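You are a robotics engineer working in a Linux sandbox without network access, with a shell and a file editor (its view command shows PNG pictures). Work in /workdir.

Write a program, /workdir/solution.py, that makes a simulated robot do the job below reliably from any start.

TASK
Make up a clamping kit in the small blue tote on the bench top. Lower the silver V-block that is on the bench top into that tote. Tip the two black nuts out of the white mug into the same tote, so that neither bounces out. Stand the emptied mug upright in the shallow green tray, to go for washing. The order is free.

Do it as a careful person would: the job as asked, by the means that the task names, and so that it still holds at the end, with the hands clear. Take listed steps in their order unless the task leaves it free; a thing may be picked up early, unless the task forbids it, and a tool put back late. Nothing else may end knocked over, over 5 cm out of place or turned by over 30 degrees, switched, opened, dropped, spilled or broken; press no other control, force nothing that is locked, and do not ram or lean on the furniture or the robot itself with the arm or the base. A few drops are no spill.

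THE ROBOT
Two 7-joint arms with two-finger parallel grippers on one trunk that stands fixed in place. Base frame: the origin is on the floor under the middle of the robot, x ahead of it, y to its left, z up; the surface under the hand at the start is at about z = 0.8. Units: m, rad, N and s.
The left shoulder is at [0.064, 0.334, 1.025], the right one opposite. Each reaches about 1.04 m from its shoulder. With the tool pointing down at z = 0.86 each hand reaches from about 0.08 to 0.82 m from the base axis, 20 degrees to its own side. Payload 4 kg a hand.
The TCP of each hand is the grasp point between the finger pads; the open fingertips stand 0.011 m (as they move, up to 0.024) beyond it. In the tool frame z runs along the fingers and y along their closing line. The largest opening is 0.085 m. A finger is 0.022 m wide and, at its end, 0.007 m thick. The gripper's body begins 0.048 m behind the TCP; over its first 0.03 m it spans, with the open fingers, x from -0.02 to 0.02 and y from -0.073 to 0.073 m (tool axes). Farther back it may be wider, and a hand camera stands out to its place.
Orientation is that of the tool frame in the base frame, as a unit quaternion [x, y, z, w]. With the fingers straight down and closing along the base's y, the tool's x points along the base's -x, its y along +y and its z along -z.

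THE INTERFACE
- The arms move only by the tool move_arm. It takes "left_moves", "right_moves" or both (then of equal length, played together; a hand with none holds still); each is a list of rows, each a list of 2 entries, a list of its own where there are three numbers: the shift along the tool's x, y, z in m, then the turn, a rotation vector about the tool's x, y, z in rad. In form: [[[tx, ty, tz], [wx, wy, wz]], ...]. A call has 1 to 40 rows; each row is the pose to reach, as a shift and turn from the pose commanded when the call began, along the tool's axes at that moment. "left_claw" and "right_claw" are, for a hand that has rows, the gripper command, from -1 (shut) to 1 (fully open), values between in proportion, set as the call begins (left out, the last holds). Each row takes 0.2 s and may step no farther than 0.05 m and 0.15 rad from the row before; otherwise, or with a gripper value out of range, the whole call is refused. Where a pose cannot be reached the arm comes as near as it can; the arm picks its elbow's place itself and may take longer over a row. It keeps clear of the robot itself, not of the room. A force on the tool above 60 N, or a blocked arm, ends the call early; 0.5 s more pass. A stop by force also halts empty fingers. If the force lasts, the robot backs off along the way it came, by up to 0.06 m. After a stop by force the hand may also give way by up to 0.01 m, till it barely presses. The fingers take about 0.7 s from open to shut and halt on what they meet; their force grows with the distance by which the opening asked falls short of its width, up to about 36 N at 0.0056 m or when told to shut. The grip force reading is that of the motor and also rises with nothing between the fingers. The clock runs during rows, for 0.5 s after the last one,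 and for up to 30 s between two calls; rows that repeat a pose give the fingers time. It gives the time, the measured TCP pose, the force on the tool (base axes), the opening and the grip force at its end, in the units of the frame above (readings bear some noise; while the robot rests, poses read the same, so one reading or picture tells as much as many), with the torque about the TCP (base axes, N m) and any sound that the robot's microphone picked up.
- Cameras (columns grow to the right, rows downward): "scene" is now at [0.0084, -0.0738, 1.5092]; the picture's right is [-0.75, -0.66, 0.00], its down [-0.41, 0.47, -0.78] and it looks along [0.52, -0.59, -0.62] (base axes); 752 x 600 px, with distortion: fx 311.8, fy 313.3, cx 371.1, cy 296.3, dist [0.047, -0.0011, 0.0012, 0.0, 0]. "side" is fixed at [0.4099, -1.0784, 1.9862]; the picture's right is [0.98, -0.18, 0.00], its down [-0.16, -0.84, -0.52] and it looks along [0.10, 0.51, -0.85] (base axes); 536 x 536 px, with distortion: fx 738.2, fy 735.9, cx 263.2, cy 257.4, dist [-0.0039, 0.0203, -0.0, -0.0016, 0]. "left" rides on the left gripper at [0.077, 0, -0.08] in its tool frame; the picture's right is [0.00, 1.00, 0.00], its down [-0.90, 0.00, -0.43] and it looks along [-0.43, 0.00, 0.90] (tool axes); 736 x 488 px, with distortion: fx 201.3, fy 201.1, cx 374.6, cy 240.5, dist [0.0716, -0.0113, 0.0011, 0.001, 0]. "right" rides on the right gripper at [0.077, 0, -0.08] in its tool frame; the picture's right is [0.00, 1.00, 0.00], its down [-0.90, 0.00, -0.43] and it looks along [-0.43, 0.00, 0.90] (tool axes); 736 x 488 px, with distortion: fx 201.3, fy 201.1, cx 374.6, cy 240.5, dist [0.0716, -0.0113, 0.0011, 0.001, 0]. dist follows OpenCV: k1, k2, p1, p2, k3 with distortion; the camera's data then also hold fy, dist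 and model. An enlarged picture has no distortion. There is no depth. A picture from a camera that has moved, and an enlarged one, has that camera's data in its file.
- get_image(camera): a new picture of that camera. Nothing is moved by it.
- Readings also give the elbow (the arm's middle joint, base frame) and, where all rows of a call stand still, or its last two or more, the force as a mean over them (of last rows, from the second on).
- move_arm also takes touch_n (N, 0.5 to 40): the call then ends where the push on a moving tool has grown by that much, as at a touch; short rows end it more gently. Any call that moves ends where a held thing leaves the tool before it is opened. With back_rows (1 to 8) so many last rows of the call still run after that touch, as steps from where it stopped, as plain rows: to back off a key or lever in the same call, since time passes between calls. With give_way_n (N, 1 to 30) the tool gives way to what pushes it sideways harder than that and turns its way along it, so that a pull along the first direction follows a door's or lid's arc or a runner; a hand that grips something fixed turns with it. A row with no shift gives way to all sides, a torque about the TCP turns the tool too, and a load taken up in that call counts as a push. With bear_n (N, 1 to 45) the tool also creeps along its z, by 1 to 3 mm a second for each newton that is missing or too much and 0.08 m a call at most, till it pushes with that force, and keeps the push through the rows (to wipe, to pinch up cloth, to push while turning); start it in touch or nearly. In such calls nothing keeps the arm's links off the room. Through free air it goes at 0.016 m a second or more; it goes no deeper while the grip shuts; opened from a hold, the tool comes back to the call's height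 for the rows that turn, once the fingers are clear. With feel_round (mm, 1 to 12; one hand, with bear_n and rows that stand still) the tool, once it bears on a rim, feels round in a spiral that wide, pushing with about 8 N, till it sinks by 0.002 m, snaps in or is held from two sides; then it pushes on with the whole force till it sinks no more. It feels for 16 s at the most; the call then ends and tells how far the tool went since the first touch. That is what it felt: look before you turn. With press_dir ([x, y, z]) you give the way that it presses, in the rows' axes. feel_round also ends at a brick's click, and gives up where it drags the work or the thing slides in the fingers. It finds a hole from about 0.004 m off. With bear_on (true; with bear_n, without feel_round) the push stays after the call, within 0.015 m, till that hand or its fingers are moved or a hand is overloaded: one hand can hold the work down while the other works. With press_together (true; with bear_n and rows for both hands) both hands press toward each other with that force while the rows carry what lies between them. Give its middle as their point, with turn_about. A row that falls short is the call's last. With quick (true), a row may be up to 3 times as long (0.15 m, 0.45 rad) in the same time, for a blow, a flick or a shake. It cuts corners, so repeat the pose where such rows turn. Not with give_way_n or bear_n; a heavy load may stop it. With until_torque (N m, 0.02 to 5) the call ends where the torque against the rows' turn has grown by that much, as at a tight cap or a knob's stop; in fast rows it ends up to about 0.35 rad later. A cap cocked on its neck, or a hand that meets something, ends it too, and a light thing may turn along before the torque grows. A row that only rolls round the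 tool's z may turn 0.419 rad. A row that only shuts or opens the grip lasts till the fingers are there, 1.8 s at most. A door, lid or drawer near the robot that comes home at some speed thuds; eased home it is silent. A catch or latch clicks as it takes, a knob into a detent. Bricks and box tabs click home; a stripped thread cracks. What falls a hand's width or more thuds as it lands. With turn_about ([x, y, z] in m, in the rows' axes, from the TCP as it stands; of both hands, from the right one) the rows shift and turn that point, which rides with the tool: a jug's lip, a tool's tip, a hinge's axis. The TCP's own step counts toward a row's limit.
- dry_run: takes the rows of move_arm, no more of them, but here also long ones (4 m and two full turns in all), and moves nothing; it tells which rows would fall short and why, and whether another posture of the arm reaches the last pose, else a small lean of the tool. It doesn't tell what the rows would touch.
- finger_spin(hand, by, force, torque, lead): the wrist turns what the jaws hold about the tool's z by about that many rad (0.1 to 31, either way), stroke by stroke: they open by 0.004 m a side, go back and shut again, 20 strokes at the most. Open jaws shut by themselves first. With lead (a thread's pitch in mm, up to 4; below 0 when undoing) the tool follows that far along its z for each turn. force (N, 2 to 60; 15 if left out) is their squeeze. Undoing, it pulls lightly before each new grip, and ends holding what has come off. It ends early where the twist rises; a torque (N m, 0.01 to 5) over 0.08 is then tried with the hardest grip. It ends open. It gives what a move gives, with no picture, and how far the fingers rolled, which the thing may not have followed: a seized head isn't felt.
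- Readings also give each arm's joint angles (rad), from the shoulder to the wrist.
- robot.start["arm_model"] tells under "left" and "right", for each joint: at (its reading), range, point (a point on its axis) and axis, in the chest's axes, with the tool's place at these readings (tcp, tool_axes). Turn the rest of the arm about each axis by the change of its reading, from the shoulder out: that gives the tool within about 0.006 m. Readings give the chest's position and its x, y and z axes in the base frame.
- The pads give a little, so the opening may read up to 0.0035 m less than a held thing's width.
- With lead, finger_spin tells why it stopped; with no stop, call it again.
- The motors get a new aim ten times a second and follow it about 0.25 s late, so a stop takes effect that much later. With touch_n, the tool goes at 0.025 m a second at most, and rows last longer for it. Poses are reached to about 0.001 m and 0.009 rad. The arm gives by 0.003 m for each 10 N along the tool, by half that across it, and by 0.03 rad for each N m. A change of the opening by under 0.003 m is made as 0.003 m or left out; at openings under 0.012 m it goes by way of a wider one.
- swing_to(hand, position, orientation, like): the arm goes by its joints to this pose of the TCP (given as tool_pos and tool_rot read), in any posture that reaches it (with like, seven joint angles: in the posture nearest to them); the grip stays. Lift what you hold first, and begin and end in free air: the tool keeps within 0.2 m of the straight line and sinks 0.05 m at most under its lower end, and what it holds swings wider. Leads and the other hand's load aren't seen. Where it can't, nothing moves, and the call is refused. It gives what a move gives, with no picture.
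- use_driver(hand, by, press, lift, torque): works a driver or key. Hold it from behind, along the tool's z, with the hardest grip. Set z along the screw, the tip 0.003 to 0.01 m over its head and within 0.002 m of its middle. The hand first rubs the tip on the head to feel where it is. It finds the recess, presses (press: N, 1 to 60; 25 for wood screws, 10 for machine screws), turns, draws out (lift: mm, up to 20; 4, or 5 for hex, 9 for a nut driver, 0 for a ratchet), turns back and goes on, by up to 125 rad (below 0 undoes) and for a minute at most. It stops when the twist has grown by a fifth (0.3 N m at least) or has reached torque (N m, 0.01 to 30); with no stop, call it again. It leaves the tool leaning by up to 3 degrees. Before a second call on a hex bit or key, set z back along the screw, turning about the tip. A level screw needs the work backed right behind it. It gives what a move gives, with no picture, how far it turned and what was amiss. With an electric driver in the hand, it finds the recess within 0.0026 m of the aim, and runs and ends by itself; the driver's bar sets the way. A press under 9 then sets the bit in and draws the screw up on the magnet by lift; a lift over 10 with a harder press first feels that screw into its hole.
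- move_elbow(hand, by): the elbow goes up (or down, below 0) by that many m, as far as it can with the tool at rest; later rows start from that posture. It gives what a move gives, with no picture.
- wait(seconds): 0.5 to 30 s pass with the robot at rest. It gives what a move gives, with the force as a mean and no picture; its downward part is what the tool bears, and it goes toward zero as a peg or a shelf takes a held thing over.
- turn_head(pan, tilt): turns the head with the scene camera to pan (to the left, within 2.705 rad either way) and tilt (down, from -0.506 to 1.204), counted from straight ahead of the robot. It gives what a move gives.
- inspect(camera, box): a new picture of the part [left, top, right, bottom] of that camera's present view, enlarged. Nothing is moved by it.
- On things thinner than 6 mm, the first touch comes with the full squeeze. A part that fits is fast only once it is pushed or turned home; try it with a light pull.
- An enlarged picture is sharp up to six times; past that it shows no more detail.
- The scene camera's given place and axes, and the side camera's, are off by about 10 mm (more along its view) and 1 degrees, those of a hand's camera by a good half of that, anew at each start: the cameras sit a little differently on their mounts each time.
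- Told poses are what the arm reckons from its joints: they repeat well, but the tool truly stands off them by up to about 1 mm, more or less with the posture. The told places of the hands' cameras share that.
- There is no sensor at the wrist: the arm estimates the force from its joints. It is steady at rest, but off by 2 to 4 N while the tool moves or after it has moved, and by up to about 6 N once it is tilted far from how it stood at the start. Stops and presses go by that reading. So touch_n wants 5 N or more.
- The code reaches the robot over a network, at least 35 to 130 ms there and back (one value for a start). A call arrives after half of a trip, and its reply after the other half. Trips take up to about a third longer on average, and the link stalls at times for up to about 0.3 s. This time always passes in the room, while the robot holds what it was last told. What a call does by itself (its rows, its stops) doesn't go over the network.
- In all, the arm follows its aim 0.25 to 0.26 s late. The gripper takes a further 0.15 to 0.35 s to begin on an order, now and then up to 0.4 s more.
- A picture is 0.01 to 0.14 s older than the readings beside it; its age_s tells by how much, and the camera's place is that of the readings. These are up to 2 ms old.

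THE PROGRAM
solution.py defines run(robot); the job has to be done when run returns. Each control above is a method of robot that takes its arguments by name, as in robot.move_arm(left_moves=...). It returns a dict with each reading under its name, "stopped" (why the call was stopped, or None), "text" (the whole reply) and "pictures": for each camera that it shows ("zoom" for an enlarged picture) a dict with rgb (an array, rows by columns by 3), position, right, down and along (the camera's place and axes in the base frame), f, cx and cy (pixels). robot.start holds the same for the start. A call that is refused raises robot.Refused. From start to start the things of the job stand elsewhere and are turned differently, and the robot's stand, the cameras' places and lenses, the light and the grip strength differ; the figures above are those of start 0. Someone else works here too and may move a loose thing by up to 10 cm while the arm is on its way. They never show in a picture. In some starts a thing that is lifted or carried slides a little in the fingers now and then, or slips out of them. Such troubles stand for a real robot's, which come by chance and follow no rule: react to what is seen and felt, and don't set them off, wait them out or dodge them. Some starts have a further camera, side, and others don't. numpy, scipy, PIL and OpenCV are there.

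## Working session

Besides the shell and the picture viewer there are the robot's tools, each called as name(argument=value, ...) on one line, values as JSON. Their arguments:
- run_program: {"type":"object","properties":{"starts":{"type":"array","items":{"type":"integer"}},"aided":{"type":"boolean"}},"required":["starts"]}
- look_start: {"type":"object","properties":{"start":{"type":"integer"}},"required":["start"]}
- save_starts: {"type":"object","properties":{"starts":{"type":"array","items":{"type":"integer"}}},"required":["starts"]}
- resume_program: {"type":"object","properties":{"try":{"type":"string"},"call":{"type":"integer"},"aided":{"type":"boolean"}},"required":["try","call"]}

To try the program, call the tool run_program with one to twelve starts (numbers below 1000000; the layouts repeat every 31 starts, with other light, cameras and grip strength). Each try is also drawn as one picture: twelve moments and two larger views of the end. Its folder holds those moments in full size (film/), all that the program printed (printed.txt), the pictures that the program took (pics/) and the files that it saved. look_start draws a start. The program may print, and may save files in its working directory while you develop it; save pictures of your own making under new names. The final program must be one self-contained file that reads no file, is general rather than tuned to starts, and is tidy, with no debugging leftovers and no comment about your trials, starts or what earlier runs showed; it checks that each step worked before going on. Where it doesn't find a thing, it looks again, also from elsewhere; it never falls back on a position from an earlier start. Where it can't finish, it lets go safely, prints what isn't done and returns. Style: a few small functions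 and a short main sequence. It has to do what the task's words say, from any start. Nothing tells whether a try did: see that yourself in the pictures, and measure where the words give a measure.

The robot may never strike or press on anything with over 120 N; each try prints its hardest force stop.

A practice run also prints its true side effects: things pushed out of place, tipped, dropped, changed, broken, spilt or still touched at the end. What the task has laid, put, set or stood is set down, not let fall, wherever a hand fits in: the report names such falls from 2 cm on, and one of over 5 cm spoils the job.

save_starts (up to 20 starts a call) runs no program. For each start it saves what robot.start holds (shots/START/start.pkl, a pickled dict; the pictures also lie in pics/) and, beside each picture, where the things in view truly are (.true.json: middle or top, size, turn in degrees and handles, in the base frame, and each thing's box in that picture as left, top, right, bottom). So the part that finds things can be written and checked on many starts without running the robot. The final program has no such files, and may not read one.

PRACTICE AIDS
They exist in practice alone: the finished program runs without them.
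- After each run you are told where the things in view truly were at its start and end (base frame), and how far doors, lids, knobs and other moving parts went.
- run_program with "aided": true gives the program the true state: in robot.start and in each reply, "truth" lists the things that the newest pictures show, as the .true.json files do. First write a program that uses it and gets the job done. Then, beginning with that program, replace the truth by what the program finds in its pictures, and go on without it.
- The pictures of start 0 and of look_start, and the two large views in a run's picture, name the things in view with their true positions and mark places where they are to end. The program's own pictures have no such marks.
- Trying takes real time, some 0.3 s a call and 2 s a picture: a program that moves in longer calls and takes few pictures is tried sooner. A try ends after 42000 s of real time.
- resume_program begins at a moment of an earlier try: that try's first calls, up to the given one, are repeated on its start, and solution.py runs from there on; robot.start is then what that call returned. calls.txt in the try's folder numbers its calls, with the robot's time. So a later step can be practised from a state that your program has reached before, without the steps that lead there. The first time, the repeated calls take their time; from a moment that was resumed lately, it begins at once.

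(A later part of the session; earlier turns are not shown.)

```bash
cd /workdir/dev; ls; wc -l parts/*; cat build.sh; cat parts/10_head*; cat parts/20_see*
```

```text
a.txt
aided_main.py
b.txt
build.sh
dev_tail.py
ed.py
exp_main.py
final.py
g1.py
g2.py
g3.py
m.png
m1.png
m2.png
mont.py
mounts.pkl
p1.py
p2.py
p3.py
p4.py
p5.py
parts
parts_v1
pics.py
r1.py
rep.sh
resume_head.py
showlog.py
smoke.py
t1.py
t10.py
t11.py
t2.py
t3.py
t4.py
t5.py
t6.py
t7.py
t8.py
t9.py
totes.pkl
util.py
v0.py
v1.py
v2.py
v3.py
v4.py
v5.py
v6.py
v7.py
  110 parts/10_head.py
  253 parts/20_see.py
  287 parts/30_plan.py
  131 parts/40_arm.py
  363 parts/50_job.py
 1144 total
cd /workdir/dev; cat parts/10_head.py parts/20_see.py parts/30_plan.py parts/40_arm.py parts/50_job.py > final.py
if [ "$1" = final ]; then cp final.py ../solution.py; else cat final.py dev_tail.py > ../solution.py; fi
python -c "import runpy;runpy.run_path('../solution.py')" && wc -l ../solution.py
"""Make up the clamping kit: V-block into the blue tote, nuts tipped in after it, mug into the green tray.

The right hand does the work and its camera does the looking. Poses are 4 x 4 matrices in the base frame.
"""
import itertools
from collections import namedtuple

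import cv2
import numpy as np
from scipy.optimize import least_squares
from scipy.spatial.transform import Rotation

BENCH = 0.8
SIZE = {"tote": np.array([0.200, 0.140, 0.100]), "tray": np.array([0.280, 0.200, 0.080]),
        "block": np.array([0.050, 0.044, 0.040]), "mug": np.array([0.078, 0.078, 0.095]),
        "nut": np.array([0.028, 0.028, 0.018])}
BINS, LARGE = ("tote", "tray"), ("tote", "tray", "mug")
BIN_WALL, BIN_FLOOR = 0.009, 0.005
FLANGE = np.array([0.0105, 0.0105, -0.001])
MUG_R, MUG_H, HANDLE_OUT = 0.039, 0.095, 0.077
OPEN, OPENING = 0.085, {"block": 0.066, "mug": 0.085, "nut": 0.056}
HELD_WIDTH = {"block": (0.025, 0.056), "mug": (0.070, 0.082), "nut": (0.010, 0.036)}
SHOULDER, UPPER_ARM, FOREARM, HAND = np.array([0.062, -0.333, 1.025]), 0.421, 0.314, 0.310
LOAD = 0.5
UP = np.array([0.0, 0.0, 1.0])
rad = np.radians


class Trouble(Exception):
    """A step did not work; the message says how."""


class Slip(Trouble):
    """The held thing is no longer in the fingers."""


class Lost(Trouble):
    """A search of the whole bench did not find a thing."""


# ---------------------------------------------------------------- poses

def shift(x=0.0, y=0.0, z=0.0):
    xyz = np.stack(np.broadcast_arrays(x, y, z), -1)
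    pose = np.tile(np.eye(4), xyz.shape[:-1] + (1, 1))
    pose[..., :3, 3] = xyz
    return pose


def turn(axis, angle):
    i, j = {"x": (1, 2), "y": (2, 0), "z": (0, 1)}[axis]
    pose = np.tile(np.eye(4), np.shape(angle) + (1, 1))
    pose[..., i, i] = pose[..., j, j] = np.cos(angle)
    pose[..., j, i], pose[..., i, j] = np.sin(angle), -np.sin(angle)
    return pose


def from_vector(six):
    pose = shift(*six[:3])
    pose[:3, :3] = Rotation.from_rotvec(six[3:]).as_matrix()
    return pose


def to_vector(pose):
    return np.r_[pose[:3, 3], Rotation.from_matrix(pose[:3, :3]).as_rotvec()]


def standing(x, y, yaw, z=BENCH):
    """Pose of a thing, whose origin is the middle of its foot."""
    return shift(x, y, z) @ turn("z", yaw)


def pointing(x, y, z, heading, lean):
    """Tool pose that leans from straight down toward the heading, with the camera on that side."""
    return shift(x, y, z) @ turn("z", heading) @ turn("y", -lean) @ turn("x", np.pi)


def apply(pose, points):
    return points @ np.swapaxes(pose[..., :3, :3], -1, -2) + pose[..., None, :3, 3]


inverse = np.linalg.inv


def unit(v):
    return v / (np.linalg.norm(v, axis=-1, keepdims=True) + 1e-12)


def wrap(angle):
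    return (angle + np.pi) % (2 * np.pi) - np.pi


def yaw_of(pose):
    return np.arctan2(pose[..., 1, 0], pose[..., 0, 0])


def bearing(pose):
    """Direction from the shoulder to a pose."""
    return np.arctan2(pose[..., 1, 3] - SHOULDER[1], pose[..., 0, 3] - SHOULDER[0])


def grid(*axes):
    return [a.ravel() for a in np.meshgrid(*axes, indexing="ij")]


def span(half, step):
    return np.arange(-round(half / step), round(half / step) + 1) * step


CAMERA = shift(0.077, 0, -0.08) @ turn("y", -rad(25.5)) @ turn("z", np.pi / 2)


# ---------------------------------------------------------------- seeing

def border(length, width, height, counts, x=0.0, y=0.0):
    """Rows of point and outward normal round a level rectangle; counts are those of a long and a short side."""
    along, across = np.linspace(-0.42, 0.42, counts[0]) * length, np.linspace(-0.3, 0.3, counts[1]) * width
    return np.array([[x + t, y + side * width / 2, height, 0, side, 0] for side in (-1, 1) for t in along]
                    + [[x + side * length / 2, y + t, height, side, 0, 0] for side in (-1, 1) for t in across])


def circle(radius, height, count, facing=1):
    angles = np.arange(count) * 2 * np.pi / count
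    normals = np.c_[np.cos(angles), np.sin(angles), 0 * angles]
    return np.c_[radius * normals + height * UP, facing * normals]


def blue(colours):
    return colours[..., 2] - colours[..., :2].max(-1)


def green(colours):
    return colours[..., 1] - colours[..., ::2].max(-1)


def grey(colours):
    return colours[..., 3]


def black(colours):
    return -colours[..., 3]


# Outward across a thing's outline the logarithm of its tone falls by the contrast or more.
# The radius rounds its edge; a search for it steps by the cell and tries the turns.
# It is recognised where the share of its outline that lies on edges is as large as needed.
Shape = namedtuple("Shape", "outline tone contrast radius cell turns needed", defaults=[0.65])
HALF_TURN = rad(np.arange(0, 180, 6))
RIM = circle(MUG_R + 0.001, MUG_H - 0.001, 36)
LANDS = np.vstack([border(0.05, 0.004, 0.04, (6, 2), y=y) for y in (-0.02, 0.02)])
BOW = np.array([[[0.069 + x, 0, z] for x in span(0.01, 0.002)] for z in (0.04, 0.048, 0.056)])
DISC = circle(0.018, MUG_H / 2, 12)[None, :, :3]
FLANKS = np.vstack([border(MUG_H, 2 * MUG_R, MUG_R, (8, 0)), border(MUG_H, 2 * MUG_R, 0.067, (0, 4))])
SHAPES = {
    "tote": Shape(border(*SIZE["tote"] + FLANGE, (14, 10)), blue, 0.2, 0, 0.007, HALF_TURN),
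    "tray": Shape(border(*SIZE["tray"] + FLANGE, (14, 10)), green, 0.2, 0, 0.007, HALF_TURN),
    "wall": Shape(np.array([[0, y, 0, -1, 0, 0] for y in span(0.5, 0.025)]), grey, 0.3, 0, 0.01, rad(span(66, 3))),
    "mug": Shape(RIM, grey, 0.2, 0.0015, 0.002, [0.0]),
    "handle": Shape(border(0.026, 0.013, 0.077, (6, 0), x=0.06), grey, 0.3, 0, 0.002, rad(span(180, 4))),
    "held mug": Shape(np.vstack([RIM, circle(0.034, 0.007, 36, facing=-1)]), grey, 0.2, 0.0015, 0.002, [0.0]),
    "fallen mug": Shape(FLANKS, grey, 0.2, MUG_R, 0.005, HALF_TURN, 0.75),
    "nut": Shape(circle(0.0145, 0.008, 20), black, 0.25, 0, 0.004, [0.0], 0.6),
    "block": Shape(LANDS, grey, 0.15, 0, 0.002, HALF_TURN),
    "tumbled block": Shape(border(0.047, 0.042, 0.044, (8, 8)), grey, 0.15, 0, 0.004, HALF_TURN, 0.78),
}
LOOKS = {"block": ("block", "tumbled block"), "mug": ("mug", "fallen mug")}
GLOBE = unit(np.transpose(grid(*[span(1, 0.5)] * 3)))
DARK = 12


def pixels(lens, points):
    """Places in a picture of points in the camera's frame."""
    k1, k2, p1, p2, k3 = lens.get("dist", np.zeros(5))
    x, y = np.moveaxis(points[..., :2] / points[..., 2:].clip(1e-3), -1, 0)
    r2 = np.minimum(x * x + y * y, 5)
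    bend = 1 + r2 * (k1 + r2 * (k2 + r2 * k3)) + 2 * (p1 * y + p2 * x).clip(-0.02, 0.02)
    return np.stack([lens["cx"] + lens["f"] * (x * bend + p2 * r2),
                     lens["cy"] + lens.get("fy", lens["f"]) * (y * bend + p1 * r2)], -1)


class View:
    """A picture as red, green, blue and grey, in which whatever is coloured counts as dark grey."""

    def __init__(self, picture):
        self.lens, self.told = picture, np.eye(4)
        self.told[:3] = np.transpose([picture[key] for key in ("right", "down", "along", "position")])
        rgb = cv2.GaussianBlur(picture["rgb"].astype(np.float32), (0, 0), 0.6) + DARK
        self.colours = np.dstack([rgb, np.where(rgb.max(-1) < 1.45 * rgb.min(-1), rgb.min(-1), 2 * DARK)])

    def hide(self, centres, radii):
        """Blank out what lies behind some balls in the camera's frame."""
        hidden = np.zeros(self.colours.shape[:2], np.uint8)
        for centre, radius in zip(centres, radii):
            if centre[2] > radius + 0.012:
                rim = pixels(self.lens, centre + radius * GLOBE).clip(-3000, 3000)
                cv2.fillConvexPoly(hidden, cv2.convexHull(rim.astype(np.int32)), 1)
        self.colours[hidden > 0] = np.nan

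    def sample(self, points):
        """Colours at a table of points in the camera's frame; NaN where they are hidden or out of view."""
        places = pixels(self.lens, points).clip(-9, 9999).astype(np.float32)
        return cv2.remap(self.colours, places, None, cv2.INTER_LINEAR, borderValue=[np.nan] * 4)


def misses(shape, rows, rays, camera):
    """How far rays pass outside of these rows of an outline; camera is the camera's pose in the thing's frame."""
    origin, rays = camera[:3, 3] - rows[:, :3], rays @ camera[:3, :3].T
    start, outward = (origin * rows[:, 3:]).sum(1) + shape.radius, (rays * rows[:, 3:]).sum(1)
    return (origin[:, 2] * outward - start * rays[:, 2]) / np.hypot(outward, rays[:, 2]) - shape.radius


def through_mouth(points, camera):
    """Which points inside the mug can be seen from a place, all in the mug's frame."""
    mouth = points + (camera - points) * ((MUG_H - points[:, 2:]) / (camera[2] - points[:, 2:]))
    return np.hypot(*mouth[:, :2].T) < MUG_R - 0.007


class Eye:
    """Finds things by their outlines, and learns how the camera truly sits on the hand."""

    def __init__(self):
        self.mount = np.eye(4)

    def relative(self, view, pose):
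        return inverse(view.told @ self.mount) @ pose

    def hide_hand(self, view, body):
        view.hide(apply(inverse(CAMERA @ self.mount), body[:, :3]), body[:, 3] + 0.002)
        return view

    def scan(self, views, name, middle, half):
        """Scores and poses of matches for a thing's outline in a square about a point under it, the best first."""
        outline, tone, contrast, _, cell, turns, _ = SHAPES[name]
        count, pad = 2 * round(half / cell) + 1, round(np.hypot(*outline[:, :2].T).max() / cell) + 3
        steps = span((count // 2 + pad) * cell, cell)
        plane = np.dstack(np.meshgrid(steps, steps, 0, indexing="ij")) + middle
        heights = [outline[0, 2], 0] if name in BINS else [outline[0, 2]]
        maps = [np.min([tone(np.log(view.sample(apply(self.relative(view, shift(z=z)), plane)))) for z in heights], 0)
                for view in views]
        matches = []
        for yaw in turns:
            pairs = [apply(turn("z", yaw), outline[:, :3] / cell + d * outline[:, 3:])[:, :2] for d in (-1, 1.5)]
            total = 0
            for tones in maps:
                score = np.zeros((count, count), np.float32)
                for i, j, k, m in np.hstack(pairs).round().astype(int) + pad:
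                    fall = tones[i:i + count, j:j + count] - tones[k:k + count, m:m + count]
                    score += np.fmin(np.fmax(fall, 0), 2 * contrast)
                total += (score / (2 * contrast * len(outline))) ** 3
            i, j = np.unravel_index(total.argmax(), total.shape)
            matches.append((total[i, j] ** (1 / 3), shift(*plane[i + pad, j + pad]) @ turn("z", yaw)))
        return sorted(matches, key=lambda match: -match[0])

    def trace(self, view, name, pose, reach):
        """Look across a thing's outline; gives the rows in sight, those that show an edge, and rays to the edges."""
        shape, relative = SHAPES[name], self.relative(view, pose)
        points, normals, camera = shape.outline[:, :3], shape.outline[:, 3:], inverse(relative)[:3, 3]
        step = max(np.median(apply(relative, points)[:, 2]) / view.lens["f"] / 3, reach / 30)
        offsets, outward = span(reach + 4 * step, step), ((camera - points) * normals).sum(1)
        normals = normals * np.hypot(1, outward / (camera - points)[:, 2]).clip(1, 3)[:, None]
        colours = view.sample(apply(relative, points[:, None] + offsets[:, None] * normals[:, None]))
        seen = np.isfinite(colours).all((1, 2)) & ((outward < 0) | (name not in BINS))
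        if name == "held mug":
            seen[len(RIM):] &= through_mouth(points[len(RIM):], camera)
        tones = np.nan_to_num([shape.tone(np.log(colours)), shape.tone(colours)])
        ratio, fall = tones[..., :-8] - tones[..., 8:]
        fall *= abs(np.arange(fall.shape[1]) - ratio.argmax(1)[:, None]) < 7
        weight = (fall - 0.7 * fall.max(1, keepdims=True)).clip(1e-9)
        edges = points + (weight @ offsets[4:-4] / weight.sum(1))[:, None] * normals
        return seen, seen & (ratio.max(1) > shape.contrast), apply(relative, edges)

    def fit(self, views, poses, reaches, freedom=np.eye(6)[[0, 1, 5]], calibrate=False):
        """Move the outlines of things, and if asked the camera's mount, onto the edges seen.

        The rows of freedom are the three shifts and turns that a thing can make.
        """
        def unpack(x):
            moves = x[:3 * len(poses)].reshape(-1, 3) @ freedom
            return ({name: pose @ from_vector(move) for (name, pose), move in zip(poses.items(), moves)},
                    from_vector(x[-6:]) if calibrate else self.mount)

        def errors(x):
            places, mount = unpack(x)
            return np.concatenate([x * prior] + [misses(SHAPES[name], rows, rays, inverse(places[name]) @ told @ mount)
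                                                 for name, told, rows, rays in edges])

        prior = np.array([0.03, 0.03, 0.002] * len(poses) + [0.15, 0.15, 0.05, 0.08, 0.08, 0.08] * calibrate)
        x = np.zeros(len(prior))
        for reach in reaches:
            edges = []
            for view, (name, pose) in itertools.product(views, unpack(x)[0].items()):
                _, found, rays = self.trace(view, name, pose, reach)
                edges.append((name, view.told, SHAPES[name].outline[found], rays[found]))
            x = least_squares(errors, x, loss="cauchy", f_scale=reach / 5, x_scale=0.01).x
            self.mount = unpack(x)[1]
        return unpack(x)[0]

    def refit(self, view, name, pose, **options):
        """A thing's pose fitted to one view, and the shares of its outline that are in sight and that lie on edges."""
        shape = SHAPES[name]
        pose = self.fit([view], {name: pose}, shape.cell * np.array([4, 2, 1]), **options)[name]
        seen, found, rays = self.trace(view, name, pose, shape.cell + 0.001)
        off = abs(misses(shape, shape.outline, rays, inverse(self.relative(view, pose))))
        return pose, seen.mean(), (found & (off < (0.008 if name in BINS else shape.cell / 2 + 0.0005))).mean()

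    def recognise(self, view, name, guesses):
        """The pose, fitted from one of two guesses, that the view bears out, or None; the first guess is favoured."""
        first, second = (self.refit(view, name, pose) for pose in guesses)
        pose, seen, backed = second if second[2] > first[2] + 0.08 else first
        return pose if backed > SHAPES[name].needed * max(seen, 0.55) else None

    def is_gone(self, view, name, pose):
        """Whether the view shows that a thing is not at this place."""
        seen, found, _ = self.trace(view, name, pose, 0.008)
        above = view.told[2, 3] > BENCH + SHAPES[name].outline[0, 2] + 0.03
        return above and seen.sum() >= 8 and found.sum() < 0.55 * seen.sum()

    def held_mug(self, view, tool, grip):
        """How the mug sits in the fingers now: it can slide between them and swivel about their closing line."""
        axis = grip[1, :3]
        freedom = np.array([[*np.cross(axis, UP), 0, 0, 0], [*UP, 0, 0, 0], [0, 0, 0, *axis]])
        fits = [self.refit(view, "held mug", tool @ turn("y", swivel) @ grip @ shift(z=-slide), freedom=freedom)
                for swivel, slide in zip(*grid(rad(np.arange(-20, 61, 10)), np.arange(5) * 0.014))]
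        pose, seen, backed = max(fits, key=lambda fit: 2 * fit[2] - fit[1])
        return inverse(tool) @ pose if backed > 0.6 * seen else grip

    def fallen_mug(self, top, sides, place):
        """Pose of the mug in the frame of the place where it lies: the handle is bright, the mouth dim."""
        def greys(view, lie, points):
            return view.sample(apply(self.relative(view, place @ lie), points))[..., 3]

        def score(lie):
            signs = [greys(top, lie, BOW).max(1).min() / greys(top, lie, DISC).mean()]
            for view in sides:
                beyond = inverse(self.relative(view, place @ lie))[2, 3] - MUG_H / 2
                end = greys(view, lie, DISC + np.sign(beyond) * MUG_H / 2 * UP).max() / greys(view, lie, DISC).mean()
                signs.append(np.sign(beyond) * (abs(beyond) > 0.09) * (0.75 - end))
            return np.nansum(signs)

        flip, roll = grid([0, np.pi], rad([-65, 65]))
        return max(turn("z", flip) @ shift(-MUG_H / 2, 0, MUG_R) @ turn("y", np.pi / 2) @ turn("z", roll), key=score)

    def sees_nuts(self, view, mug):
        """Whether something black lies in the mug."""
        x, y = grid(*[span(0.028, 0.001)] * 2)
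        inside, relative = np.c_[x, y, 0 * x + 0.016][np.hypot(x, y) < 0.028], self.relative(view, mug)
        inside = inside[through_mouth(inside, inverse(relative)[:3, 3])]
        if len(inside) < 50:
            return False
        bottom, rim = (view.sample(apply(relative, points[None]))[..., :3].mean(-1) - DARK
                       for points in (inside, circle(MUG_R - 0.002, MUG_H, 24)[:, :3]))
        return np.nanpercentile(bottom, 4) < 0.065 * np.nanmedian(rim)

    def count_nuts(self, view, tote, block):
        """How many dark lumps of a nut's size lie on the tote's floor beside the block."""
        floor = np.dstack(np.meshgrid(*[span(half - 0.01, 0.001) for half in SIZE["tote"][:2] / 2], 0.015))
        colours = view.sample(apply(self.relative(view, tote), floor))
        rays = inverse(self.relative(view, tote))[:3, 3] - floor
        sights = floor + np.linspace(-0.01, 0.035, 6)[:, None, None, None] * rays / rays[..., 2:]
        beside = distance("block", apply(inverse(block) @ tote, sights)).min(0) > 0.003
        lumps = cv2.morphologyEx(np.uint8(beside & (blue(np.log(colours)) < 0.4)), cv2.MORPH_OPEN, np.ones((5, 5)))
        areas = cv2.connectedComponentsWithStats(lumps)[2][1:, cv2.CC_STAT_AREA]
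        return int((areas > 120).sum() + (areas > 900).sum())
```

```bash
cd /workdir/dev; cat parts/30_plan.py parts/40_arm.py
```

```text
# ---------------------------------------------------------------- room to move

def balls(radius, xs, ys, zs):
    x, y, z = grid(xs, ys, zs)
    return np.c_[x, y, z, np.full(len(x), radius)]


def hand_balls(width):
    """The hand at this opening as balls (x, y, z, radius) in the tool frame."""
    swing = np.arcsin((width / 2 - 0.0055) / 0.0575)
    knuckle = np.array([width / 2 + 0.0077, 0.0575 * np.cos(swing) - 0.077])
    outer = knuckle + [0.018, -0.0065]
    crank = np.array([0.031, -0.083]) + 0.032 * np.array([np.sin(swing + 0.99), np.cos(swing + 0.99)])
    pad = np.array([width / 2 + 0.007, knuckle[1]])
    links = [(pad + [0, 0.038], pad + [0, 0.011], 0.005, 4), ([0.013, -0.077], knuckle, 0.013, 6),
             (knuckle + [0.004, 0.003], outer, 0.007, 3), (outer, crank, 0.007, 6)]
    parts = [balls(0.007, [-half, half], [-y, y], [z])
             for first, last, half, count in links for y, z in np.linspace(first, last, count)]
    ring = np.arange(12) * np.pi / 6
    parts += [np.c_[0.029 * np.cos(ring), 0.029 * np.sin(ring), np.full((12, 2), [-0.111, 0.010])],
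              balls(0.040, [0], [0], np.linspace(-0.135, -0.215, 4)), balls(0.050, [0], [0], [-0.25, -0.28, -0.31]),
              balls(0.015, [0], [-0.027, 0.027], [-0.085]), balls(0.008, [-0.012, 0.012], span(0.016, 0.008), [-0.056]),
              balls(0.006, [-0.051], [-0.012, 0, 0.012], [-0.086, -0.096, -0.106, -0.116]),
              balls(0.006, [-0.036], [-0.012, 0, 0.012], [-0.086]),
              balls(0.021, [0.079], [0], [-0.1]), balls(0.013, [0.055], [0], [-0.118]),
              balls(0.020, [0.055], [-0.035, 0, 0.035], [-0.152])]
    return np.vstack(parts)


def thing_balls(name):
    if name != "mug":
        length, width, height = SIZE[name] - 0.004
        return balls(0.003, span(length / 2, length / 4), span(width / 2, width / 4), [0.002, height + 0.002])
    angle, z = grid(np.arange(16) * np.pi / 8, np.linspace(0.005, MUG_H - 0.005, 6))
    body = np.c_[0.033 * np.cos(angle), 0.033 * np.sin(angle), z, np.full(len(z), 0.007)]
    return np.vstack([body, balls(0.008, [0.052, HANDLE_OUT - 0.007], [0], np.linspace(0.03, 0.08, 4))])


def loaded_hand(width, name, grip):
    """Hand and held thing as balls; grip is the thing's pose in the tool frame."""
    load = thing_balls(name)
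    return np.vstack([hand_balls(width), np.c_[apply(grip, load[:, :3]), load[:, 3]]])


def outside(*excess):
    """Signed distance to a solid, from how far a point lies beyond each of its bounds."""
    return np.sqrt(sum(np.maximum(e, 0) ** 2 for e in excess)) + np.minimum(np.maximum.reduce(excess), 0)


def distance(name, points):
    """Signed distance from points, in a thing's own frame, to that thing."""
    x, y, z = np.moveaxis(points, -1, 0)
    if name == "bench":
        return z
    if name == "wall":
        return np.where(z > 0.28, -0.015, 0.025) - x
    if name == "handle":
        return outside(abs(x - 0.056) - 0.021, abs(y) - 0.008, z - 0.089)
    if name == "mug":
        return np.minimum(outside(np.hypot(x, y) - MUG_R, z - MUG_H), distance("handle", points))
    length, width, height = SIZE[name]
    if name not in BINS:
        return outside(abs(x) - length / 2, abs(y) - width / 2, z - height)
    ring = abs(outside(abs(x) - (length - BIN_WALL) / 2, abs(y) - (width - BIN_WALL) / 2)) - BIN_WALL / 2
    return outside(ring, z - height)


def clearance(poses, body, obstacles):
    """Least gap between the balls of a body and the obstacles, for each tool pose."""
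    flat = poses.reshape(-1, 4, 4)
    gaps = np.full(len(flat), np.inf)
    for first in range(0, len(flat), 2000):
        part = slice(first, first + 2000)
        for name, place in obstacles.items():
            points = apply((inverse(place) @ flat[part]).astype(np.float32), body[:, :3].astype(np.float32))
            gaps[part] = np.minimum(gaps[part], (distance(name, points) - body[:, 3]).min(-1))
    return gaps.reshape(poses.shape[:-2])


def strain(poses, load=LOAD):
    """How near to the limits of its joints and shoulder motor the arm must go: 0 at ease, 1 and more beyond them."""
    across, along = poses[..., :3, 1], poses[..., :3, 2]
    wrist = poses[..., :3, 3] - HAND * along - SHOULDER
    length = np.linalg.norm(wrist, axis=-1, keepdims=True)
    line = wrist / length
    ahead = (UPPER_ARM ** 2 - FOREARM ** 2 + length ** 2) / (2 * length)
    aside = np.sqrt(np.maximum(UPPER_ARM ** 2 - ahead ** 2, 1e-4))
    side = unit(np.cross(UP, line))
    best = np.inf
    for swivel in span(0.8, 0.4):
        elbow = ahead * line + aside * (np.cos(swivel) * np.cross(line, side) + np.sin(swivel) * side)
        forearm = unit(wrist - elbow)
        bend = np.arccos(np.clip((forearm * along).sum(-1), -1, 1))
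        roll = np.arccos(np.clip(-(unit(np.cross(forearm, along)) * across).sum(-1), -1, 1))
        best = np.minimum(best, np.maximum((bend - 1.7) / 0.3, (roll - 2.2) / 0.8).clip(0) + 0.2 * abs(swivel))
    elbow, kg = ahead * line + aside * np.cross(line, side), np.asarray(load)[..., None]
    lever = (5.02 + kg) * elbow + (3.04 + kg) * (wrist - elbow) + (1.07 + kg) * HAND * along
    moment = 9.81 * (lever * unit(elbow * [1, 1, 0])).sum(-1)
    reach = length[..., 0]
    return np.maximum.reduce([best, (reach - 0.70) / 0.033, (0.33 - reach) / 0.07, (moment - 31.0) / 2.4])


def others(world, *names):
    return {name: place for name, place in world.items() if name not in names}


def angle_between(a, b):
    return np.arccos((((a[..., :3, :3] * b[..., :3, :3]).sum((-1, -2)) - 1) / 2).clip(-1, 1))


def is_near(a, b, reach, angle):
    return np.linalg.norm((a - b)[:3, 3]) < reach and angle_between(a, b) < angle


def between(a, b, step, swing):
    """Poses that lead evenly from a to b."""
    move, spin = b[:3, 3] - a[:3, 3], to_vector(inverse(a) @ b)[3:]
    count = int(max(np.linalg.norm(move) / step, np.linalg.norm(spin) / swing)) + 1
    return [shift(*move * t) @ a @ from_vector(np.r_[0, 0, 0, spin * t]) for t in np.arange(1, count + 1) / count]


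def filled(start, keys, step, swing):
    return np.array([p for a, b in zip([start, *keys], keys) for p in between(a, b, step, swing)])


def plans(build, bounds, body, obstacles, tries=8, load=LOAD):
    """Yield tool paths that are free and in reach, the best first and each turned unlike those before it.

    build turns columns of free parameters, drawn within bounds, into paths and their costs.
    """
    random, (low, high), given = np.random.default_rng(0), np.array(bounds).T, []
    for _ in range(tries):
        choices = random.uniform(low, high, (8000, len(low)))
        for spread in (0.12, 0.08, 0.06, 0.04, 0.03, 0.02, 0.01, 0.0):
            paths, cost = build(*choices.T)
            effort = strain(paths, load).max(-1)
            cost = cost + effort.clip(0, 1) ** 2 + 20 * (effort - 0.9).clip(0)
            cost += sum(30 * (angle_between(paths[:, -1], end) < 0.3) for end in given)
            near = np.argsort(cost)[:1200]
            gap = clearance(paths[near], body, obstacles).min(-1)
            order = np.argsort(cost[near] + 4 * (1 - gap / 0.016).clip(0) ** 2)[:50]
            best, elite = near[order[0]], choices[near[order]]
            drift = spread * (high - low) * random.normal(size=(20, *elite.shape))
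            choices = np.vstack([elite, *np.clip(elite + drift * (random.random(drift.shape) < 0.6), low, high)])
        given.append(paths[best, -1])
        if effort[best] < 1 and gap[order[0]] > -0.002:
            yield paths[best]


def from_above(poses, rises, backs):
    """Paths that come down to each pose from above, and from behind by backs for each metre of height."""
    back = (unit(poses[:, :3, 0] * [1, 1, 0]) * backs[:, None])[:, None] * rises[:, None]
    return shift(-back[..., 0], -back[..., 1], rises) @ poses[:, None]


# ---------------------------------------------------------------- plans

def block_grasps(world):
    block, tote = world["block"], world["tote"]
    leans = rad(np.arange(0, 36, 5))
    short = strain(pointing(tote[0, 3], tote[1, 3], BENCH + 0.1, bearing(tote), leans)) > 0.7
    fitting = rad(5) * short.sum()

    def build(quarter, skew, lean, side, height, ahead, back):
        heading = yaw_of(block) + np.floor(quarter) * np.pi / 2
        poses = standing(block[0, 3], block[1, 3], heading + skew, block[2, 3] + height)
        poses = poses @ turn("x", side) @ pointing(ahead - 0.008 * np.sin(lean), 0, 0, 0, lean)
        cost = (2 * abs(lean - fitting) + 0.1 * abs(wrap(heading - bearing(block))) + 3 * abs(skew) + 5 * abs(side)
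                + 60 * abs(height - 0.032) + 60 * abs(ahead) + 0.5 * back)
        paths = from_above(poses, np.array([0.125, 0.09, 0.06, 0.04, 0.02, 0]), back)
        return paths, cost + strain(paths[:, -2]).clip(0.5, 1.5)

    bounds = [(0, 3.999), (-0.25, 0.25), (0, rad(62)), (-0.2, 0.2), (0.031, 0.038), (-0.008, 0.008), (0, 0.6)]
    return plans(build, bounds, hand_balls(OPENING["block"]), others(world, "block"), load=0)


def lift(world, pose, body):
    """A path that raises a held thing over the bins, after sliding it nearer if the arm can't bear it so far out."""
    rises = np.array([0, 0.001, 0.002, 0.003, 0.004, 0.02, 0.04, 0.06, 0.09, 0.125])

    def build(direction, slide, drift):
        way = slide.clip(0)[:, None] * (rises / 0.004).clip(0, 1) + drift[:, None] * rises
        paths = shift(way * np.cos(direction)[:, None], way * np.sin(direction)[:, None], rises) @ pose
        return paths, 30 * slide.clip(0) + 0.5 * drift

    found = plans(build, [(0, 2 * np.pi), (-0.15, 0.15), (0, 0.6)], body, world, tries=1, load=LOAD * (rises > 0.01))
    return next(found, shift(z=rises) @ pose)[4:]


def lowerings(world, name, target, grip, width, spot_cost, slack):
    """Paths that lower the held thing to the floor of a bin, out of level by slack times 35 degrees at most."""
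    hinge = np.arctan2(*inverse(grip)[1::-1, 1]) + np.pi / 2
    length, breadth, depth = SIZE[target]
    corners = balls(0, [-0.025, 0.025], [-0.022, 0.022], [0])[:, :3]

    def build(x, y, heading, tip, side, back):
        tilt = turn("x", side * slack) @ turn("y", tip * slack) @ turn("z", -hinge)
        foot = BIN_FLOOR - apply(tilt, corners)[..., 2].min(-1)
        yaw = heading + bearing(world[target]) - yaw_of(world[target])
        poses = world[target] @ standing(x, y, yaw, foot) @ tilt @ inverse(grip)
        cost = spot_cost(x, y) + 3 * abs(tip) + 5 * abs(side) + 0.1 * abs(heading) + 0.5 * back
        return from_above(poses, np.linspace(depth + 0.02, 0, 8), back), cost

    bounds = [(0.04 - length / 2, length / 2 - 0.04), (0.035 - breadth / 2, breadth / 2 - 0.035), (-2.2, 2.2),
              (-0.2, 0.6), (-0.22, 0.22), (0, 0.5)]
    return plans(build, bounds, loaded_hand(width, name, grip), others(world, name), load=np.linspace(LOAD, 0.15, 8))


def block_lowerings(world, grip, width):
    return lowerings(world, "block", "tote", grip, width + 0.006, lambda x, y: 0.6 - 12 * abs(x), slack=1)


def mug_lowerings(world, grip):
    return lowerings(world, "mug", "tray", grip, OPEN, lambda x, y: 4 * np.hypot(x, y), slack=0.3)


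def mug_grasps(world, mug):
    """Paths to a slanted hold across the mug in this pose, as near to its middle as the palm and the room allow."""
    def build(heading, lean):
        depth = np.interp(lean, rad([42, 60, 68, 69]), [0.028, 0.030, 0.035, 0.046])
        poses = mug @ standing(0, 0, heading + bearing(mug) - yaw_of(mug), MUG_H - depth)
        poses = poses @ pointing(-0.005 * np.sin(lean), 0, 0, 0, lean)
        back = np.array([0.08, 0.08, 0.06, 0.04, 0.02, 0])
        paths = shift(z=np.array([0.06, 0, 0, 0, 0, 0])) @ poses[:, None] @ shift(z=-back)
        return paths, 2 * abs(rad(69) - lean) + 0.3 * abs(heading) + 5 * abs(poses[:, 2, 1]) - 60 * depth

    obstacles = {**others(world, "mug"), "handle": mug, "bench": shift(z=BENCH)}
    return plans(build, [(-np.pi, np.pi), rad([42, 70])], hand_balls(OPEN), obstacles, tries=16, load=0)


def nut_paths(world, name, height, body):
    """Paths down to a height over a thing: to take a spilt nut, or to let it into the mug."""
    place = world[name]

    def build(heading, lean):
        poses = pointing(place[0, 3], place[1, 3], place[2, 3] + height, heading + bearing(place), lean)
        paths = from_above(poses @ shift(z=-0.017), np.array([0.11, 0.08, 0.05, 0.025, 0]), 0 * lean)
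        return paths, 3 * lean + 0.1 * abs(heading)

    return plans(build, [(-np.pi, np.pi), (0, rad(40))], body, others(world, name), load=0)


TILTS = rad([80, 90, 98, 106, 114, 122, 130])


def pourings(world, grip):
    """Paths that tip the held mug about its lip, low over the free part of the tote.

    A mug held far above its centre of mass is tipped sideways, so that its weight can't swivel it in the fingers.
    """
    tote = world["tote"]
    far_side, overhang = np.arctan2(*inverse(grip)[1::-1, 2]), inverse(grip)[2, 3] - 0.033

    def build(x, y, heading, roll, height, rise):
        yaw = heading + np.pi + bearing(tote) - yaw_of(tote)
        flight = np.stack([np.c_[x + d * np.cos(yaw), y + d * np.sin(yaw), 0 * x + 0.03] for d in (0, 0.03, 0.06)])
        room = (SIZE["tote"][:2] / 2 - BIN_WALL - abs(flight[..., :2])).min((0, 2))
        apart = distance("block", apply(inverse(world["block"]) @ tote, flight[1:])).min(0)
        cost = 5 * (1 - room / 0.045).clip(0) ** 2 + (1 - apart / 0.03).clip(0, 1) + 50 * height + 5 * rise
        heights = SIZE["tote"][2] + height[:, None] + rise[:, None] * np.array([1, 1, 0.5, 0, 0, 0, 0])
        lips = tote @ standing(x[:, None], y[:, None], yaw[:, None], heights + 0.04 * (TILTS < rad(85)))
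        in_mug = shift(-MUG_R, 0, -MUG_H) @ turn("z", roll - far_side) @ inverse(grip)
        return lips @ turn("y", TILTS) @ in_mug[:, None], cost + 0.1 * abs(heading) + 110 * abs(overhang * np.cos(roll))

    bounds = [(-0.07, 0.07), (-0.04, 0.04), (-np.pi, np.pi), (-1.7, 1.7), (-0.03, 0.07), (0, 0.06)]
    return plans(build, bounds, loaded_hand(0.078, "mug", grip), others(world, "mug"), tries=14, load=0.4)


def lookouts(point, heading, slant, reach, lead, body, obstacles):
    """Yield poses from which the camera sees a point, as nearly as may be from this heading, slant and reach.

    The tool leans by lead more than the line of sight.
    """
    turned, lower, nearer = grid(span(1.5, 0.15), rad(np.arange(-16, 49, 8)), np.array([0, 0.04, 0.08, -0.05]))
    headings, slants = bearing(shift(*point)) + heading + turned, (slant + lower).clip(0, rad(62))
    sight = pointing(0, 0, 0, headings, slants)[:, :3, 2] * (reach - nearer)[:, None]
    poses = pointing(0, 0, 0, headings, slants + lead)
    poses[:, :3, 3] = point - sight - (poses @ CAMERA)[:, :3, 3]
    effort = strain(poses, load=0)
    cost = abs(turned) + 2 * abs(lower) + 6 * abs(nearer) + 2 * effort
    cost[(effort > 0.7) | (clearance(poses, body, obstacles) < 0.025)] = np.inf
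    for _ in range(8):
        best = np.argmin(cost)
        if cost[best] < np.inf:
            yield poses[best][None]
        cost[angle_between(poses, poses[best]) < 0.25] = np.inf

# ---------------------------------------------------------------- the arm

HOME = pointing(0.39, -0.38, 1.17, 0, rad(40))
HOME_JOINTS = [0.0, -0.2, 0.0, 1.6, 0.0, 1.2, 0.0]
PARKED = pointing(0.27, 0.36, 1.2, 0, 0)
PARKED_JOINTS = [0.0, -0.1, 0.0, 1.6, 0.0, 1.6, 0.0]
STEP, SWING = 0.04, 0.13
AT_EASE, TOO_TIGHT = 0.15, -0.3


class Arm:
    """The right arm, its gripper and what that holds; grip is the held thing's pose in the tool frame."""

    def __init__(self, robot):
        self.robot, self.reading = robot, robot.start
        self.hold(None, None)
        model, chest = robot.start["arm_model"]["right"], np.array(robot.start["chest position"])
        self.points, self.axes = model["point"] + chest, unit(np.array(model["axis"]))
        self.zero, self.limits = np.array(model["at"]), np.array(model["range"]).T
        self.tool = shift(*model["tcp"] + chest)
        self.tool[:3, :3] = np.transpose(model["tool_axes"])

    @property
    def pose(self):
        pose = shift(*self.reading["right_tool_pos"])
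        pose[:3, :3] = Rotation.from_quat(self.reading["right_tool_rot"]).as_matrix()
        return pose

    @property
    def width(self):
        return self.reading["right_width"]

    def hold(self, name, grip):
        self.held, self.grip = name, grip
        self.body = loaded_hand(self.width, name, grip) if name else hand_balls(self.width)

    def links(self, joints):
        """Tool pose, joint places and joint axes at these joint angles."""
        spins = np.tile(np.eye(4), (7, 1, 1))
        spins[:, :3, :3] = Rotation.from_rotvec(self.axes * (joints - self.zero)[:, None]).as_matrix()
        chain = np.array(list(itertools.accumulate(shift(*self.points.T) @ spins @ shift(*-self.points.T), np.matmul)))
        points = apply(chain, self.points[:, None])[:, 0]
        return chain[-1] @ self.tool, points, np.einsum("nij,nj->ni", chain[:, :3, :3], self.axes)

    def ease(self, keys):
        """Least room that the joints, and the elbow over the bench, would keep on the way through these poses."""
        joints, room = np.array(self.reading["right_joint angles"]), []
        for pose in filled(self.pose, keys, 0.02, 0.06):
            tool, points, axes = self.links(joints)
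            jacobian = np.vstack([np.cross(axes, tool[:3, 3] - points).T, axes.T])
            miss = np.r_[pose[:3, 3] - tool[:3, 3], to_vector(pose @ inverse(tool))[3:]]
            joints = joints + jacobian.T @ np.linalg.solve(jacobian @ jacobian.T + 1e-4 * np.eye(6), miss)
            room.append(min(*joints - self.limits[0], *self.limits[1] - joints, 3 * (points[3, 2] - 1.08)))
        return min(room[len(room) // 4:])

    def rows(self, poses):
        return [to_vector(step).reshape(2, 3).tolist() for step in inverse(self.pose) @ poses]

    def can_follow(self, way, path):
        poses = filled(self.pose, way, STEP, SWING) if way else []
        poses = np.array([*poses[::len(poses) // 33 + 1], *path])
        try:
            return (self.ease([*way, *path]) > TOO_TIGHT
                    and "fall short" not in self.robot.dry_run(right_moves=self.rows(poses))["text"])
        except self.robot.Refused:
            return False

    def follow(self, keys, step=STEP, swing=SWING, **options):
        """Move through the poses; returns why the arm stopped early, or None."""
        poses = filled(self.pose, keys, step, swing)
        for part in np.array_split(poses, len(poses) // 40 + 1):
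            self.reading = self.robot.move_arm(right_moves=self.rows(part), **options)
            stopped = self.reading["stopped"] or ""
            if self.held and ("left the tool" in stopped or self.width < HELD_WIDTH[self.held][0]):
                raise Slip(f"the {self.held} slipped out of the fingers")
            if stopped or not is_near(self.pose, part[-1], 0.012, 0.06):
                return stopped or "it fell short"

    def go(self, keys, **options):
        stopped = self.follow(keys, **options)
        if stopped:
            raise Trouble(f"the arm stopped: {stopped}")

    def set_opening(self, width):
        claw = float(np.clip(2 * width / OPEN - 1, -1, 1))
        self.reading = self.robot.move_arm(right_moves=[[[0, 0, 0], [0, 0, 0]]] * 3, right_claw=claw)
        self.hold(None, None)

    def swing(self, hand, pose, like):
        quaternion = Rotation.from_matrix(pose[:3, :3]).as_quat().tolist()
        self.reading = self.robot.swing_to(hand=hand, position=pose[:3, 3].tolist(), orientation=quaternion, like=like)

    def ways(self, start, obstacles):
        """Yield key poses of free ways that spill nothing: straight, then by higher places where the wrist unwinds."""
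        here, has_mug = self.pose, self.held == "mug"
        least = min(0.02, clearance(np.array([here, start]), self.body, obstacles).min() - 0.002)
        lean = np.arccos(-here[2, 2]) if has_mug else rad(30)
        ways = [[]]
        for rise, share in itertools.product((0.0, 0.06, 0.12), (0.5, 0.9)):
            via = shift(*(1 - share) * here[:3, 3] + share * start[:3, 3] + rise * UP)
            ways.append([pointing(*via[:3, 3], bearing(via), lean)])
        ways.append([pointing(0.5, -0.4, 1.1, 0, lean)])
        for way in ways:
            poses = filled(here, [*way, start], 0.02, 0.1)
            level = not has_mug or (poses @ self.grip)[:, 2, 2].min() > np.cos(TILTS[0] + 0.05)
            if level and clearance(poses, self.body, obstacles).min() > least:
                yield [*way, start]

    def approach(self, paths, obstacles):
        """Go to the start of the first path that the arm can follow at ease, else of the easiest; returns the path."""
        def options():
            tight = []
            for path in paths:
                for way in self.ways(path[0], obstacles):
                    tight.append((self.ease([*way, *path]), way, path))
                    if tight[-1][0] > AT_EASE:
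                        yield tight.pop()
            yield from sorted(tight, key=lambda option: -option[0])[:12]

        for _, way, path in options():
            if not self.can_follow(way, path[1:]):
                continue
            self.way_back = [*way[-2::-1], self.pose]
            stopped = self.follow(way)
            if not stopped and (len(path) == 1 or self.can_follow([], path[1:])):
                return path
            if self.reading["stopped"]:
                raise Trouble(f"the arm stopped: {stopped}")
            self.go(self.way_back)
        raise Trouble("found no way that the arm can reach")
```

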